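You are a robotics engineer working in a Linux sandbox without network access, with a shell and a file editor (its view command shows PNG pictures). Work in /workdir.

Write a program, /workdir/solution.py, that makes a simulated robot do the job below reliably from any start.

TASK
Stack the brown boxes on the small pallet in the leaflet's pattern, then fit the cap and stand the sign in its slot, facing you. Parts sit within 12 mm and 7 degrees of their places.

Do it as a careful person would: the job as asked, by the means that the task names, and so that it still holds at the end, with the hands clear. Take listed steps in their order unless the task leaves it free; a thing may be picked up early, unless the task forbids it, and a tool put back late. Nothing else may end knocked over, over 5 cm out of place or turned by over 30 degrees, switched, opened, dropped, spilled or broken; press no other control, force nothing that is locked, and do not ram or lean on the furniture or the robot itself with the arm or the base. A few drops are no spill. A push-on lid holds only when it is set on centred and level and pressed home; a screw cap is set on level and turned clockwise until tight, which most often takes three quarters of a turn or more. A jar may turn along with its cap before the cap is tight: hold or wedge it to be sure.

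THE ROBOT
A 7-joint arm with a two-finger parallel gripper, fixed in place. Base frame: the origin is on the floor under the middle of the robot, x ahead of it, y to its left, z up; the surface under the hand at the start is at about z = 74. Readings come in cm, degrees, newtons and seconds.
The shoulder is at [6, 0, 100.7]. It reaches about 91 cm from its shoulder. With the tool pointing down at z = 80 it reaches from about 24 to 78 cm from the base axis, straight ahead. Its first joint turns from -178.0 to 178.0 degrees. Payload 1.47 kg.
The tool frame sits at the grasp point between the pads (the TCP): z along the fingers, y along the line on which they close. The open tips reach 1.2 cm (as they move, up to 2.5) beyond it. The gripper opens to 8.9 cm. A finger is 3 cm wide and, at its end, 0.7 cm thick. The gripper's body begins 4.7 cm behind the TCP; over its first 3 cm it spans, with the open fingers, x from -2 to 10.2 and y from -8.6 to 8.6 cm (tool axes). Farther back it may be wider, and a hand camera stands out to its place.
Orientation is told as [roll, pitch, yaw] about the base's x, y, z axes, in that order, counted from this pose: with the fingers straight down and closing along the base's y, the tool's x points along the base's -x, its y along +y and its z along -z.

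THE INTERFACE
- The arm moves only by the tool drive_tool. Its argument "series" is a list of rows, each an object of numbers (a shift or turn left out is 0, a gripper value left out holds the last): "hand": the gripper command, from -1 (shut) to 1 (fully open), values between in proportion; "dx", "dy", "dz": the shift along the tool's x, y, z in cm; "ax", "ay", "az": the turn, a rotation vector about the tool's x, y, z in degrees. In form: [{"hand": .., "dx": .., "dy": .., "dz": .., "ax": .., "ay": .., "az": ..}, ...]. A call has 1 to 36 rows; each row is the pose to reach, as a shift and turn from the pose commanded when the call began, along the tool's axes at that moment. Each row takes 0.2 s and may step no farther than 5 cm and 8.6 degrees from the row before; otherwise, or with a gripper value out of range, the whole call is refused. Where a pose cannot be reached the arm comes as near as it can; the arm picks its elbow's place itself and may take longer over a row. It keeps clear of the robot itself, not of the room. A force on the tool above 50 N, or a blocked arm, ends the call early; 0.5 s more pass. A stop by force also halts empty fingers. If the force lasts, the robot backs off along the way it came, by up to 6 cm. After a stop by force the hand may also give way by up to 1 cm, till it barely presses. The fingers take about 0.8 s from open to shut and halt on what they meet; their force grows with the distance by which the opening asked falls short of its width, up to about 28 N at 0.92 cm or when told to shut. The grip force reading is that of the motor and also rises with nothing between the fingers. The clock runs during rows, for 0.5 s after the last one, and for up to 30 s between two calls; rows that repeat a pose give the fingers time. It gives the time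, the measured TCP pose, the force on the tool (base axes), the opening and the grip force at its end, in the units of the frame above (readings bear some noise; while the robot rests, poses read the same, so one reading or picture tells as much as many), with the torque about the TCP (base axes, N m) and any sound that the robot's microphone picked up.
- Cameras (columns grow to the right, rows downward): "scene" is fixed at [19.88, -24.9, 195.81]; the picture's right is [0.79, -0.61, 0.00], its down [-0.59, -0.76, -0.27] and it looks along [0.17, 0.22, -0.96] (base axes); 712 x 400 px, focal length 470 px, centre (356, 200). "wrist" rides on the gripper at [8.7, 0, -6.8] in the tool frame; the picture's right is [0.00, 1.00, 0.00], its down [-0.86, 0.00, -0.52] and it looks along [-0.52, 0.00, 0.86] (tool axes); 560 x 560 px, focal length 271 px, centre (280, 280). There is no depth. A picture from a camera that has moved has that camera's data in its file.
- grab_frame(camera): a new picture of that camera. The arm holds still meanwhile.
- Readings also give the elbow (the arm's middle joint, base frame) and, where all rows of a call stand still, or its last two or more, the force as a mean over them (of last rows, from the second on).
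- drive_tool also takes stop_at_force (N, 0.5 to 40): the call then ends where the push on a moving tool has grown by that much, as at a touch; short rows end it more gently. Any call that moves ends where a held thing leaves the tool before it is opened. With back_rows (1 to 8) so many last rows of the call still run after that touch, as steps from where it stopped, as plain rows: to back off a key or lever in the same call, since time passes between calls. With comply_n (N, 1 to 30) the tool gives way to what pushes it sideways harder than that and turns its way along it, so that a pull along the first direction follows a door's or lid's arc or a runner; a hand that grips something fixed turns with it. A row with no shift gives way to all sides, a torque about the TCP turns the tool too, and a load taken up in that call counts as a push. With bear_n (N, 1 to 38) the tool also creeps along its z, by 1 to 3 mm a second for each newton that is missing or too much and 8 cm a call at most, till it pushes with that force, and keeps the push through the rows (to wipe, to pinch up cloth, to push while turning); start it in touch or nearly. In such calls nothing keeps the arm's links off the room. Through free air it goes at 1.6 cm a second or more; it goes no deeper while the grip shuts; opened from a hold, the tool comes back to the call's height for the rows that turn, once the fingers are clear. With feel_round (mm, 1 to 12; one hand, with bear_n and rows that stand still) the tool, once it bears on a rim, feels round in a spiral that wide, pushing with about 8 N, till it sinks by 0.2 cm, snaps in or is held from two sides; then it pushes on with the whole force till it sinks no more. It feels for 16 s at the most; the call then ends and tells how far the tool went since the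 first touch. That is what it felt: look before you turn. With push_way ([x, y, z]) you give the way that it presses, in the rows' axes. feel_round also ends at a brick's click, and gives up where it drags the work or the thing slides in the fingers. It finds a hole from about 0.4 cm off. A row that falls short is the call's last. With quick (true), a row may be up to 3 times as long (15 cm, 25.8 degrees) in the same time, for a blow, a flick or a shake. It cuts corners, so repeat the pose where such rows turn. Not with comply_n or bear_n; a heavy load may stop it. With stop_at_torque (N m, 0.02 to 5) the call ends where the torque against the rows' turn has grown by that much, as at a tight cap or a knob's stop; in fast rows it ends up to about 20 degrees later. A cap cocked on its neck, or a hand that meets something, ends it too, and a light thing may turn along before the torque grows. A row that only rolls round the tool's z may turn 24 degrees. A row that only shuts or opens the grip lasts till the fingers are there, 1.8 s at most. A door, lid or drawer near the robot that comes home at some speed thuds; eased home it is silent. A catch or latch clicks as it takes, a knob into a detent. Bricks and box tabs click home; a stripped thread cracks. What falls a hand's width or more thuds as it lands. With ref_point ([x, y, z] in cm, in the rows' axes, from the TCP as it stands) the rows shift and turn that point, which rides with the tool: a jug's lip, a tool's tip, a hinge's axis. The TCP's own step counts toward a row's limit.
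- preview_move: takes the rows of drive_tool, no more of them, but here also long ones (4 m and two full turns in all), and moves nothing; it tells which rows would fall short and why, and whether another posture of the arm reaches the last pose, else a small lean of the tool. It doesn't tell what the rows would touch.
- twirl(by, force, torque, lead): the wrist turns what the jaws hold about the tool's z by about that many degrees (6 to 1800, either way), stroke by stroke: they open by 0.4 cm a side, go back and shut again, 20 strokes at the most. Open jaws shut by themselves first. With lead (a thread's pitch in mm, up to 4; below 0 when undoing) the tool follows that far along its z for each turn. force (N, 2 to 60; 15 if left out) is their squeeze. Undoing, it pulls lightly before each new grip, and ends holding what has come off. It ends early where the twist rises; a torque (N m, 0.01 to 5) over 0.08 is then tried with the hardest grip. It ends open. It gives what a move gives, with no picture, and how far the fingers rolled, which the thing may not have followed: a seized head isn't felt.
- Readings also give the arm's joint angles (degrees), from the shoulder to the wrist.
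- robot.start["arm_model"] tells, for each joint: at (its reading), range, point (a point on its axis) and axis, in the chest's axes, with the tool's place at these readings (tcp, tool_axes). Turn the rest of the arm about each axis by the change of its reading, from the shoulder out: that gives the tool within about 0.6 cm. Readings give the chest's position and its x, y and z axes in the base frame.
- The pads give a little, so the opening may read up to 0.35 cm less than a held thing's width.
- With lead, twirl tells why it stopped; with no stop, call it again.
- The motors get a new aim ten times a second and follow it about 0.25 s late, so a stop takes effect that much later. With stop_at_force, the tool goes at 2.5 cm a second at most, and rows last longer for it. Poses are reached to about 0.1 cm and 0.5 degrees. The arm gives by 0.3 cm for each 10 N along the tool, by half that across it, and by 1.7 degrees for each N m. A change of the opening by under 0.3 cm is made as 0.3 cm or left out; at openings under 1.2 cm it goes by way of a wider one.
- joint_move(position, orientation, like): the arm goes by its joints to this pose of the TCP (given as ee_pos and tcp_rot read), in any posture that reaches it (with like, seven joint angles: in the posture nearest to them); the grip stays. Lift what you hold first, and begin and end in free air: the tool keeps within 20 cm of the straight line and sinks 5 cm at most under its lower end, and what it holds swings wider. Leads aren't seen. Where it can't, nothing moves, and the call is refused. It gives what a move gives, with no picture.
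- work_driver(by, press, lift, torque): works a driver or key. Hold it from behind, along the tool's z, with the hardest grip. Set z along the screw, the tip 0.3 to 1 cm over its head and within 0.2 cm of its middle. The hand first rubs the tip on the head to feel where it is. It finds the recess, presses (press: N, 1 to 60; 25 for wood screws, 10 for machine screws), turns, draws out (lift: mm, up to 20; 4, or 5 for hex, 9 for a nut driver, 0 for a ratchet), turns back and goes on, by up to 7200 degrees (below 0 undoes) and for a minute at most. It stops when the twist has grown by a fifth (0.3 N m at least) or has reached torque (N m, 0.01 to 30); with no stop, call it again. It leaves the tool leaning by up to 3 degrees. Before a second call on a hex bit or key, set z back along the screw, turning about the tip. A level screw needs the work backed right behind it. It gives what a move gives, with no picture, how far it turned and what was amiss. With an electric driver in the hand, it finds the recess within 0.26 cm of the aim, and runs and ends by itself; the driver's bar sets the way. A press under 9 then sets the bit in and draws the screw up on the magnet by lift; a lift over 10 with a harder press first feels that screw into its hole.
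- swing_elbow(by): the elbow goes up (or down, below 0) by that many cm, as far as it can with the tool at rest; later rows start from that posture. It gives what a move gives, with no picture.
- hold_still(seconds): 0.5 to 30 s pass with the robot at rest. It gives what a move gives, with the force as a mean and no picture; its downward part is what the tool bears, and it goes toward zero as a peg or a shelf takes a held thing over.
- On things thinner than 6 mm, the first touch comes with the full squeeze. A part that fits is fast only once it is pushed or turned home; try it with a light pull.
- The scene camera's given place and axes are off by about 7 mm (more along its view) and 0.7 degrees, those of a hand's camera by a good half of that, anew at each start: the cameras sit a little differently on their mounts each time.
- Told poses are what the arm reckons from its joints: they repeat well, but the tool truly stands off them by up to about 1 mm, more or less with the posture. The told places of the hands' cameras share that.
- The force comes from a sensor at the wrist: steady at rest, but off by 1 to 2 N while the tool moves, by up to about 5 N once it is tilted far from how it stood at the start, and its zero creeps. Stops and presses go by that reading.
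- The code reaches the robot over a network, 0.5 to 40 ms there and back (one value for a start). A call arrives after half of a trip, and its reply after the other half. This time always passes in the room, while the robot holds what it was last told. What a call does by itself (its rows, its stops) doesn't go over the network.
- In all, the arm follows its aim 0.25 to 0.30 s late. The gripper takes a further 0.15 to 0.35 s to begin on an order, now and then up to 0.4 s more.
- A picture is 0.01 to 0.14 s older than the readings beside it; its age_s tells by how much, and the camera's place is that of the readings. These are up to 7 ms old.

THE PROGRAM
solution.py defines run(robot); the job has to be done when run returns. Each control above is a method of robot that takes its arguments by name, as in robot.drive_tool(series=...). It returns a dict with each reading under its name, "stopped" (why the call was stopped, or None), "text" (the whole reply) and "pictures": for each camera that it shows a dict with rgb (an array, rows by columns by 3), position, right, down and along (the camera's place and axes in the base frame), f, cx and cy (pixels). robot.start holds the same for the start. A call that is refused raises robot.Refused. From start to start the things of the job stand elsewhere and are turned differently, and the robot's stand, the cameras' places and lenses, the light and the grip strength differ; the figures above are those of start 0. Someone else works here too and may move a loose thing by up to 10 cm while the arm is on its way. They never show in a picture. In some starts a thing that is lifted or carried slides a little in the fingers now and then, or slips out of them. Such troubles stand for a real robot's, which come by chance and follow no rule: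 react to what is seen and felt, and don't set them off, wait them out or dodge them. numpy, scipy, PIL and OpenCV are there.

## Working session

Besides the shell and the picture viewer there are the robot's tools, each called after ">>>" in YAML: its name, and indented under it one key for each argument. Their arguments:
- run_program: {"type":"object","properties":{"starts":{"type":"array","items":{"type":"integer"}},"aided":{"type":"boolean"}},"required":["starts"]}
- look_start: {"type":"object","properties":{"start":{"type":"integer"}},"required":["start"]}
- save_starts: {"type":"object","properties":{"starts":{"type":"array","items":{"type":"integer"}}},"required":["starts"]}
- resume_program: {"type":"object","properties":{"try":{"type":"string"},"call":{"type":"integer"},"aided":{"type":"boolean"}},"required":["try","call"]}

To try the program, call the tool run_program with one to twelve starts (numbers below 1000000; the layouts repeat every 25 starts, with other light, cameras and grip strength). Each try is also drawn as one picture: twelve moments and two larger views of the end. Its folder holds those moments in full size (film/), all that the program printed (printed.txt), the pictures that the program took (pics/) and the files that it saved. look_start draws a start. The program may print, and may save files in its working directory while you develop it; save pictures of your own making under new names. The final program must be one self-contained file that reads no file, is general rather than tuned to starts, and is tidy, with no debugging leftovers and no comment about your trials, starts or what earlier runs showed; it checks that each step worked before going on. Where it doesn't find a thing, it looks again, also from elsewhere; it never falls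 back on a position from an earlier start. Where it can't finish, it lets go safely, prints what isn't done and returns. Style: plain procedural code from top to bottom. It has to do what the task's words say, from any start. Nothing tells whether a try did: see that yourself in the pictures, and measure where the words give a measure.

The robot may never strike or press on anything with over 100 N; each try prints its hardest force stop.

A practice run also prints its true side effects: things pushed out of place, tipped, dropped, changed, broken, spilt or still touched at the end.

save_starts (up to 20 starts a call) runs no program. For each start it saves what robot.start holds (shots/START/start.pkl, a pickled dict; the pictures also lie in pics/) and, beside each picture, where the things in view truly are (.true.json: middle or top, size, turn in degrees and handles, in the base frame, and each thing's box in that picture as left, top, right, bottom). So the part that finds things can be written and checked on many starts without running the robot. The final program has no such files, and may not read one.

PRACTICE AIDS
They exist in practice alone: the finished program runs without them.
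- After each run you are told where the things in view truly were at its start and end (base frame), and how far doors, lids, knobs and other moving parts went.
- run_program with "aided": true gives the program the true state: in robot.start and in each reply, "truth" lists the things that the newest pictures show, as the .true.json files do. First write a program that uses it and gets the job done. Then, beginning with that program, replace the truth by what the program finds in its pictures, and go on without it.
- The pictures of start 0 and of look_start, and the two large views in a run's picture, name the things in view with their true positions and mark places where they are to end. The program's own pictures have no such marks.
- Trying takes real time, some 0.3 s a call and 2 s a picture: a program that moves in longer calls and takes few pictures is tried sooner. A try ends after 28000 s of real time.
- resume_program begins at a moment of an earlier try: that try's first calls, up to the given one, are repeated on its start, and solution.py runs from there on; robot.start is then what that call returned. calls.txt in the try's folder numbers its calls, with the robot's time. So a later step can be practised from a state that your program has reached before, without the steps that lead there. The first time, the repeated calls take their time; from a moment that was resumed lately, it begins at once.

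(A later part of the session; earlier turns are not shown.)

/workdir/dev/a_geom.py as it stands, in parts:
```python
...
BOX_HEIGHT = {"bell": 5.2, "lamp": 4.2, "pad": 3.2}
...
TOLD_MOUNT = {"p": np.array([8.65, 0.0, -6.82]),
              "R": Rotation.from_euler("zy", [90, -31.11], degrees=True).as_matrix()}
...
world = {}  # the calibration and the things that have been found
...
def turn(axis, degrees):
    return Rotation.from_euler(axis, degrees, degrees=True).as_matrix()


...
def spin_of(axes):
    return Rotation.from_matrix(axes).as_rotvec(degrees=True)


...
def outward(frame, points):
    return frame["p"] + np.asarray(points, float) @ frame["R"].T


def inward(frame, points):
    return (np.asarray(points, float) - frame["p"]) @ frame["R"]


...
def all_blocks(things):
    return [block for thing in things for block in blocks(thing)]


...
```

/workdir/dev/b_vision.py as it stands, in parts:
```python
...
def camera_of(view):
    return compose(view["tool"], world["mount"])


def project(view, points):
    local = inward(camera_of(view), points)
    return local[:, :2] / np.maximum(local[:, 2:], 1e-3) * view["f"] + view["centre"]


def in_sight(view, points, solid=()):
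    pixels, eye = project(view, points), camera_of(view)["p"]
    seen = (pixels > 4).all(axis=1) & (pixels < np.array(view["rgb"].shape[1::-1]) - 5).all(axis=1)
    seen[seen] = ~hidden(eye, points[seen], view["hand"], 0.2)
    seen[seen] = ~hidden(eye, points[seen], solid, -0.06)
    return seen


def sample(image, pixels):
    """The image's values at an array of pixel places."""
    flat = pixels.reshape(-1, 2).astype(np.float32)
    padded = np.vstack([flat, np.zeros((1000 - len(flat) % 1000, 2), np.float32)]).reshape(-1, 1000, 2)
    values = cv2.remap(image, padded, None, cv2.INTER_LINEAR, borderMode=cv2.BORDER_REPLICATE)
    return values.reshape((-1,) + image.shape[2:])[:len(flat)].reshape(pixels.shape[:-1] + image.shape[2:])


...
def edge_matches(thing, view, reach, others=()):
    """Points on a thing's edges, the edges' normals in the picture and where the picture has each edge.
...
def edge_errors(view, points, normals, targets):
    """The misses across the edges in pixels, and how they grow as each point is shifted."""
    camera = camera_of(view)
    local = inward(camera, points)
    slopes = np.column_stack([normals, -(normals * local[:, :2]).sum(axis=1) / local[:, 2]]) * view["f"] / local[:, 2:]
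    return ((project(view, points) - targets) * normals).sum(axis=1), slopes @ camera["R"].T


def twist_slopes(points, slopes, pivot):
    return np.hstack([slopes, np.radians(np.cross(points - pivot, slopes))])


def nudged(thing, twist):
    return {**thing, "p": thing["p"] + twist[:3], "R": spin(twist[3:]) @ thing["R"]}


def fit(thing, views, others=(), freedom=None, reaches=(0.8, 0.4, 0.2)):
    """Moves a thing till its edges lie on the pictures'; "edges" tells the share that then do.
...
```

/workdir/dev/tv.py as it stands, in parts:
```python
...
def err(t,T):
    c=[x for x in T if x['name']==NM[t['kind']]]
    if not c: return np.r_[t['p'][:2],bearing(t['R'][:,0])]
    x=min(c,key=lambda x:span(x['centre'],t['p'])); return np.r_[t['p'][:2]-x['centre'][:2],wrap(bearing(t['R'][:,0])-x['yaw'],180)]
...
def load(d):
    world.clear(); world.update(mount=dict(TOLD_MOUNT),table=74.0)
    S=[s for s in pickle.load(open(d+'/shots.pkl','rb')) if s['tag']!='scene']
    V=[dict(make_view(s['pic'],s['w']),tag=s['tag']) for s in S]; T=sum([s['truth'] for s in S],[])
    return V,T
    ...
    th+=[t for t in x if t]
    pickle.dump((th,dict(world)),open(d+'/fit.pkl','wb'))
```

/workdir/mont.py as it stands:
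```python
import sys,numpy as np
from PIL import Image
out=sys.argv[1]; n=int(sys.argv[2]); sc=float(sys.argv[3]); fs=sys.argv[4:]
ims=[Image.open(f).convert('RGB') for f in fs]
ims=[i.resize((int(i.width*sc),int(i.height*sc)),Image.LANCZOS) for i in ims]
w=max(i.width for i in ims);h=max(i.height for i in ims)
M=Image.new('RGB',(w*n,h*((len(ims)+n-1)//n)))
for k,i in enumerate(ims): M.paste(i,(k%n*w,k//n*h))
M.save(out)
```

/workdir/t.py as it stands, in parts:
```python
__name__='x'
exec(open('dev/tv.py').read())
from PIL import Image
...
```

View /workdir/pics/m.png

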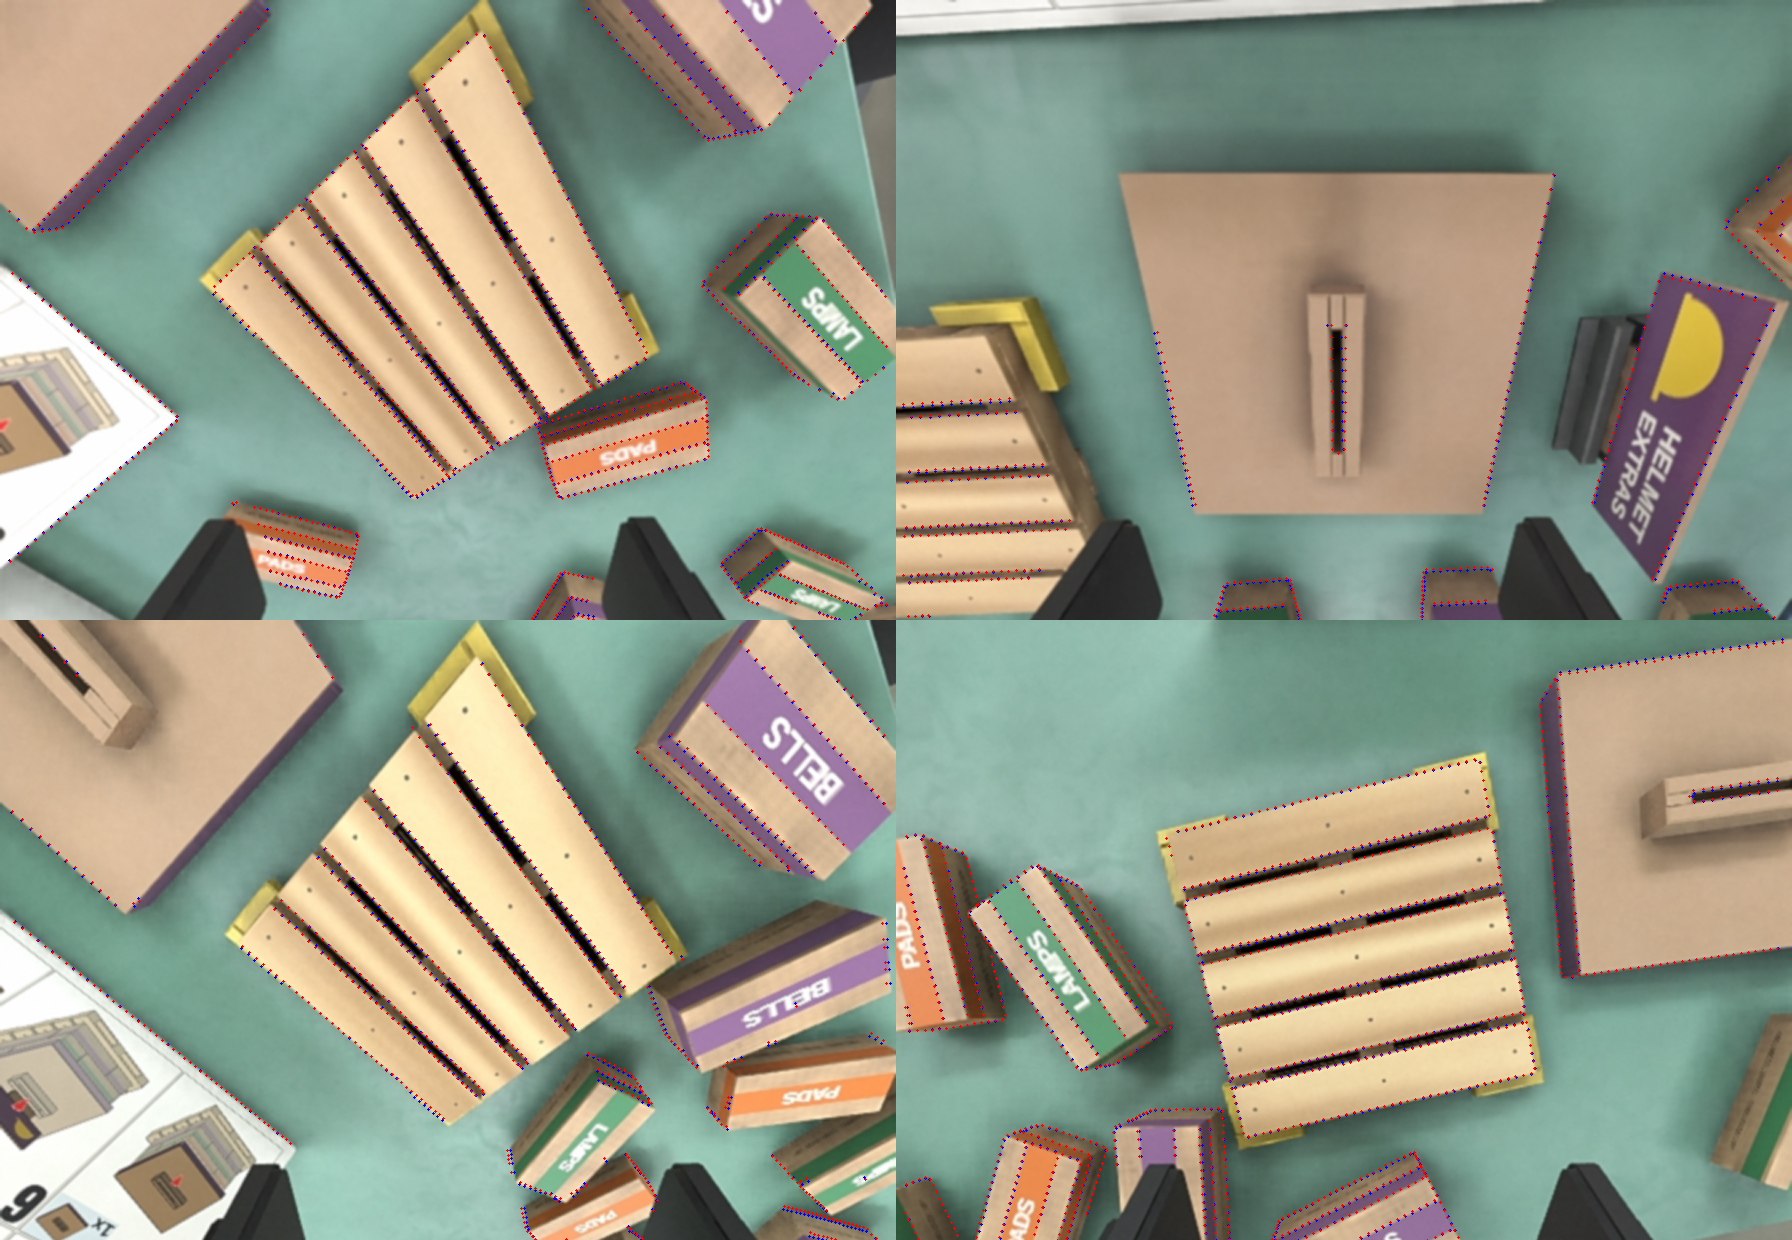

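```bash
cd /workdir; cat > dev/dims.py <<'E'
__name__='x'
exec(open('dev/tv.py').read())
def camfit(v,th,reaches,fk=False):
    for reach in reaches:
        M=[edge_matches(t,v,reach,[o for o in th if o is not t])[:3] for t in th]
        P,N,Tg=[np.vstack(x) for x in zip(*M)]
        if len(P)<100: return None
        for _ in range(6):
            e,s=edge_errors(v,P,N,Tg)
            J=-twist_slopes(P,s,camera_of(v)['p'])@np.kron(np.eye(2),v['tool']['R'])
            w=J.T/(1+(e/max(.6,3*reach))**2); world['mount']=nudged(world['mount'],np.linalg.solve(w@J+np.eye(6),-w@e))
    return len(P),np.median(abs(e))
acc={}
for d in sys.argv[1:]:
    V,T=load(d); th,w=pickle.load(open(d+'/fit.pkl','rb'))
    for t in th:
        if t['kind']=='leaflet': continue
        t['p'][2]+=74-w['table']
        e=err(t,T); t['p'][:2]-=e[:2]
        if t['kind'] in('sign','pallet'): t['R']=turn('z',-e[2])@t['R']
    m=w['mount']; m['p'][2]-=74-w['table']
    print(d)
    for v in V:
        world['mount']=m
        r=camfit(v,[t for t in th if t['kind'] not in('cap','sign','leaflet')],(.6,.4,.2,.2))
        if not r or r[0]<300: continue
        if d[-3:] in('101','103','116'): print('  ',v['tag'],r[0],round(r[1],2),world['mount']['p']-TOLD_MOUNT['p'],spin_of(world['mount']['R']@TOLD_MOUNT['R'].T))
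        if v['tag']=='survey': continue
        for t in th:
            P,N,Tg,n=edge_matches(t,v,0.35,[o for o in th if o is not t])
            if not len(P): continue
            e,s=edge_errors(v,P,N,Tg); L=inward(t,P); s=s@t['R']
            for l,ee,ss in zip(L,e,s):
                ax=np.argmin(abs(ss)); sg=np.array([np.sign(l[0]) or 1,np.sign(l[1]) or 1,1]); k=(l*sg).round(2); k[ax]=np.nan
                acc.setdefault((t['kind'],str(k)),[]).append(np.r_[ss*sg,ee])
for k in sorted(acc):
    A=np.array(acc[k])
    if len(A)<25 or k[0]=='leaflet' or k[1].endswith('nan]') and k[0]!='sign': continue
    x=np.zeros(3)
    for _ in range(20):
        e=A[:,:3]@x+A[:,3]; w=A[:,:3].T/(1+(e/.5)**2); x-=np.linalg.solve(w@A[:,:3]+30*np.eye(3),w@e+30*x)
    print(k,len(A),x,round(np.median(abs(e)),2))
E
python3 dev/dims.py runs/006_start1*
```

```text
runs/006_start100
runs/006_start101
   survey 1345 0.29 [-0.53  0.24  0.1 ] [-0.15  0.11  0.27]
   survey 1740 0.28 [-0.6   0.24  0.04] [-0.22  0.19  0.26]
   survey 972 0.26 [-0.62  0.37 -0.06] [-0.13  0.28  0.35]
   cal 1203 0.4 [-0.8   0.45 -0.01] [-0.19  0.43  0.25]
   cal 967 0.38 [-0.52  0.36  0.08] [0.06 0.01 0.32]
   cal 1108 0.44 [-0.61  0.46  0.03] [-0.08  0.53  0.36]
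   cap 517 0.35 [-0.51  0.29  0.05] [0.   0.18 0.35]
   sign 329 0.29 [-0.66  0.43 -0.06] [0.27 0.27 0.49]
runs/006_start102
runs/006_start103
   survey 706 0.21 [ 0.24 -0.6   0.47] [-0.04 -0.38  0.19]
   survey 1377 0.26 [-0.01 -0.78  0.43] [-0.21 -0.27 -0.04]
   survey 1597 0.25 [-0.02 -0.74  0.47] [-0.17 -0.34 -0.05]
   survey 1045 0.25 [-0.02 -0.75  0.45] [-0.19 -0.29 -0.08]
   survey 427 0.17 [-0.07 -0.52  0.31] [-0.02 -0.23 -0.03]
   cal 1635 0.35 [-0.03 -0.61  0.36] [ 0.11 -0.13 -0.05]
   cal 1178 0.35 [-0.   -0.86  0.36] [-0.35 -0.28 -0.13]
   cal 799 0.42 [ 0.02 -0.63  0.41] [-0.01 -0.31  0.09]
   cap 725 0.34 [-0.05 -0.62  0.22] [-0.05  0.03 -0.02]
runs/006_start107
runs/006_start112
runs/006_start116
   survey 1379 0.3 [-0.4  -0.11 -0.34] [-0.23  0.64  0.37]
   survey 1635 0.35 [-0.39 -0.3  -0.31] [-0.42  0.64  0.29]
   survey 668 0.33 [-0.4  -0.28 -0.58] [-0.53  0.75  0.37]
   cal 1352 0.42 [-0.2  -0.32 -0.19] [-0.25  0.34  0.32]
   cal 998 0.48 [-0.31 -0.17 -0.2 ] [-0.3   0.46  0.39]
   cal 810 0.54 [-0.39 -0.42 -0.25] [-0.51  0.46  0.36]
   cap 633 0.42 [-0.36 -0.35 -0.4 ] [-0.3   0.73  0.09]
runs/006_start119
('bell', '[ 5.5  nan -2.6]') 367 [-0.03  0.    0.01] 0.28
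('bell', '[ nan  2.5 -2.6]') 1062 [ 0.   -0.02  0.03] 0.21
('bell', '[ nan 1.05 2.6 ]') 1500 [ 0.   -0.03  0.01] 0.21
('bell', '[ nan 2.5  0.42]') 732 [-0.   -0.01  0.07] 0.18
('bell', '[ nan 2.5  2.39]') 655 [ 0.   -0.01 -0.18] 0.2
('bell', '[5.5   nan 0.42]') 254 [-0.01  0.    0.07] 0.23
('bell', '[5.5   nan 2.39]') 225 [ 0.02 -0.   -0.19] 0.36
('bell', '[5.5 nan 2.6]') 373 [-0.    0.   -0.03] 0.23
('bell', '[nan 2.5 2.6]') 712 [-0.    0.   -0.04] 0.17
('cap', '[  nan  8.75 -2.2 ]') 487 [ 0.   -0.05  0.03] 0.25
('cap', '[ 8.75   nan -2.2 ]') 653 [-0.   -0.    0.19] 0.26
('cap', '[ nan 8.75 0.  ]') 1290 [0.   0.04 0.19] 0.44
('cap', '[3.3 nan 2.5]') 37 [-0.2   0.   -0.02] 0.33
('cap', '[8.75  nan 0.  ]') 1334 [ 0.02 -0.    0.23] 0.39
('cap', '[nan 0.3 2.5]') 605 [-0.   -0.05 -0.12] 0.41
('lamp', '[ 5.5  nan -2.1]') 362 [-0.02 -0.    0.08] 0.2
('lamp', '[ nan  2.5 -2.1]') 1055 [-0.   -0.02  0.05] 0.24
('lamp', '[ nan 1.05 2.1 ]') 1663 [ 0.   -0.03 -0.  ] 0.22
('lamp', '[ nan 2.5  0.34]') 893 [-0.   -0.01  0.04] 0.21
('lamp', '[ nan 2.5  1.93]') 800 [-0.   -0.   -0.16] 0.28
('lamp', '[5.5   nan 0.34]') 180 [-0.02  0.    0.05] 0.18
('lamp', '[5.5   nan 1.93]') 165 [-0.01  0.   -0.19] 0.39
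('lamp', '[5.5 nan 2.1]') 415 [-0.01  0.   -0.03] 0.3
('lamp', '[nan 2.5 2.1]') 740 [-0.   -0.01 -0.03] 0.15
('pad', '[ 5.5  nan -1.6]') 433 [-0.03  0.    0.03] 0.28
('pad', '[ nan  2.5 -1.6]') 907 [ 0.   -0.02  0.04] 0.16
('pad', '[ nan 1.05 1.6 ]') 1404 [-0.   -0.02 -0.01] 0.26
('pad', '[ nan 2.5  0.26]') 696 [-0.    0.    0.03] 0.13
('pad', '[ nan 2.5  1.47]') 662 [ 0.    0.03 -0.  ] 0.23
('pad', '[5.5   nan 0.26]') 260 [0.   0.   0.03] 0.19
('pad', '[5.5   nan 1.47]') 220 [-0.    0.    0.02] 0.36
('pad', '[5.5 nan 1.6]') 292 [ 0.02  0.   -0.08] 0.24
('pad', '[nan 2.5 1.6]') 633 [ 0.   -0.01 -0.05] 0.19
('pallet', '[ nan 1.62 0.  ]') 1494 [ 0.    0.05 -0.01] 0.16
('pallet', '[ nan 1.63 0.  ]') 774 [-0.    0.05  0.  ] 0.16
('pallet', '[ nan 2.32 0.  ]') 996 [ 0.   -0.08 -0.03] 0.2
('pallet', '[ nan 2.33 0.  ]') 1274 [-0.   -0.09 -0.03] 0.2
('pallet', '[ nan 5.57 0.  ]') 1102 [-0.    0.02  0.  ] 0.15
('pallet', '[ nan 5.58 0.  ]') 1106 [-0.    0.02 -0.02] 0.15
('pallet', '[ nan 6.27 0.  ]') 1205 [ 0.   -0.11  0.01] 0.29
('pallet', '[ nan 6.28 0.  ]') 977 [ 0.   -0.13  0.04] 0.21
('pallet', '[9.5 nan 0. ]') 1868 [ 0.01 -0.   -0.03] 0.28
('pallet', '[nan 9.5 0. ]') 1997 [-0.    0.01 -0.01] 0.14
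('sign', '[ nan  0.2 -5.2]') 72 [ 0.    0.15 -0.01] 0.18
('sign', '[6.5 0.2 nan]') 137 [-0.02 -0.09 -0.  ] 0.28
('sign', '[nan 0.2 0. ]') 106 [-0.   -0.01 -0.01] 0.41
```

```bash
cd /workdir; cat > t.py <<'E'
__name__='x'
exec(open('dev/tv.py').read())
for d in sorted(glob.glob('runs/006_start1*')):
    V,T=load(d); th,w=pickle.load(open(d+'/fit.pkl','rb')); world.update(w); out=[];tb=[]
    for v in V:
        P=np.vstack([outward(t,[(x,y,BOX_HEIGHT[t['kind']]/2) for x in range(-4,5) for y in (-1.8,1.8)]) for t in th if t['kind'] in BOX_HEIGHT])
        P=P[in_sight(v,P,all_blocks(th))]
        if len(P)<40: continue
        c=np.log(sample(v['rgb'],project(v,P))); b=np.median(c[:,[0,2]]-c[:,[1]],0); out.append(b)
        l=np.log(v['rgb'][:320]); ch=(l[...,[0,2]]-l[...,[1]]).reshape(-1,2); ch=ch[(ch[:,0]<-.12)&(ch[:,1]<.08)]; tb.append(np.median(ch,0))
    out=np.array(out); tb=np.array(tb); print(d[-3:],out.mean(0),out.std(0),'table',tb.mean(0),tb.std(0),'diff',(out-tb).mean(0))
E
python3 t.py; python3 mont.py pics/m.png 4 .6 runs/006_start102/pics/00[68]_wrist.png runs/006_start107/pics/004_wrist.png runs/006_start116/pics/004_wrist.png || ls runs/006_start102/pics/
```

```text
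100 [ 0.14 -0.23] [0.   0.01] table [-0.27 -0.12] [0.01 0.01] diff [ 0.41 -0.1 ]
101 [ 0.16 -0.17] [0.   0.01] table [-0.24 -0.07] [0.01 0.01] diff [ 0.41 -0.1 ]
102 [ 0.22 -0.24] [0.   0.01] table [-0.19 -0.13] [0.01 0.01] diff [ 0.4  -0.11]
103 [ 0.13 -0.18] [0.01 0.01] table [-0.26 -0.09] [0.01 0.01] diff [ 0.39 -0.1 ]
107 [ 0.08 -0.15] [0.   0.01] table [-0.33 -0.06] [0.01 0.01] diff [ 0.4  -0.09]
112 [ 0.2  -0.19] [0.01 0.01] table [-0.19 -0.09] [0.01 0.01] diff [ 0.39 -0.1 ]
116 [ 0.17 -0.21] [0.   0.01] table [-0.26 -0.1 ] [0.01 0.01] diff [ 0.43 -0.11]
119 [ 0.19 -0.27] [0.   0.01] table [-0.22 -0.16] [0.01 0.01] diff [ 0.4  -0.11]
000_scene.json
000_scene.png
000_wrist.json
000_wrist.png
002_wrist.json
002_wrist.png
005_wrist.json
005_wrist.png
007_wrist.json
007_wrist.png
009_wrist.json
009_wrist.png
012_wrist.json
012_wrist.png
013_scene.json
013_scene.png
015_wrist.json
015_wrist.png
018_wrist.json
018_wrist.png
020_wrist.json
020_wrist.png
023_wrist.json
023_wrist.png
025_wrist.json
025_wrist.pngTraceback (most recent call last):
  File "/workdir/mont.py", line 4, in <module>
    ims=[Image.open(f).convert('RGB') for f in fs]
         ~~~~~~~~~~^^^
    fp = builtins.open(filename, "rb")
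FileNotFoundError: [Errno 2] No such file or directory: 'runs/006_start102/pics/00[68]_wrist.png'
```

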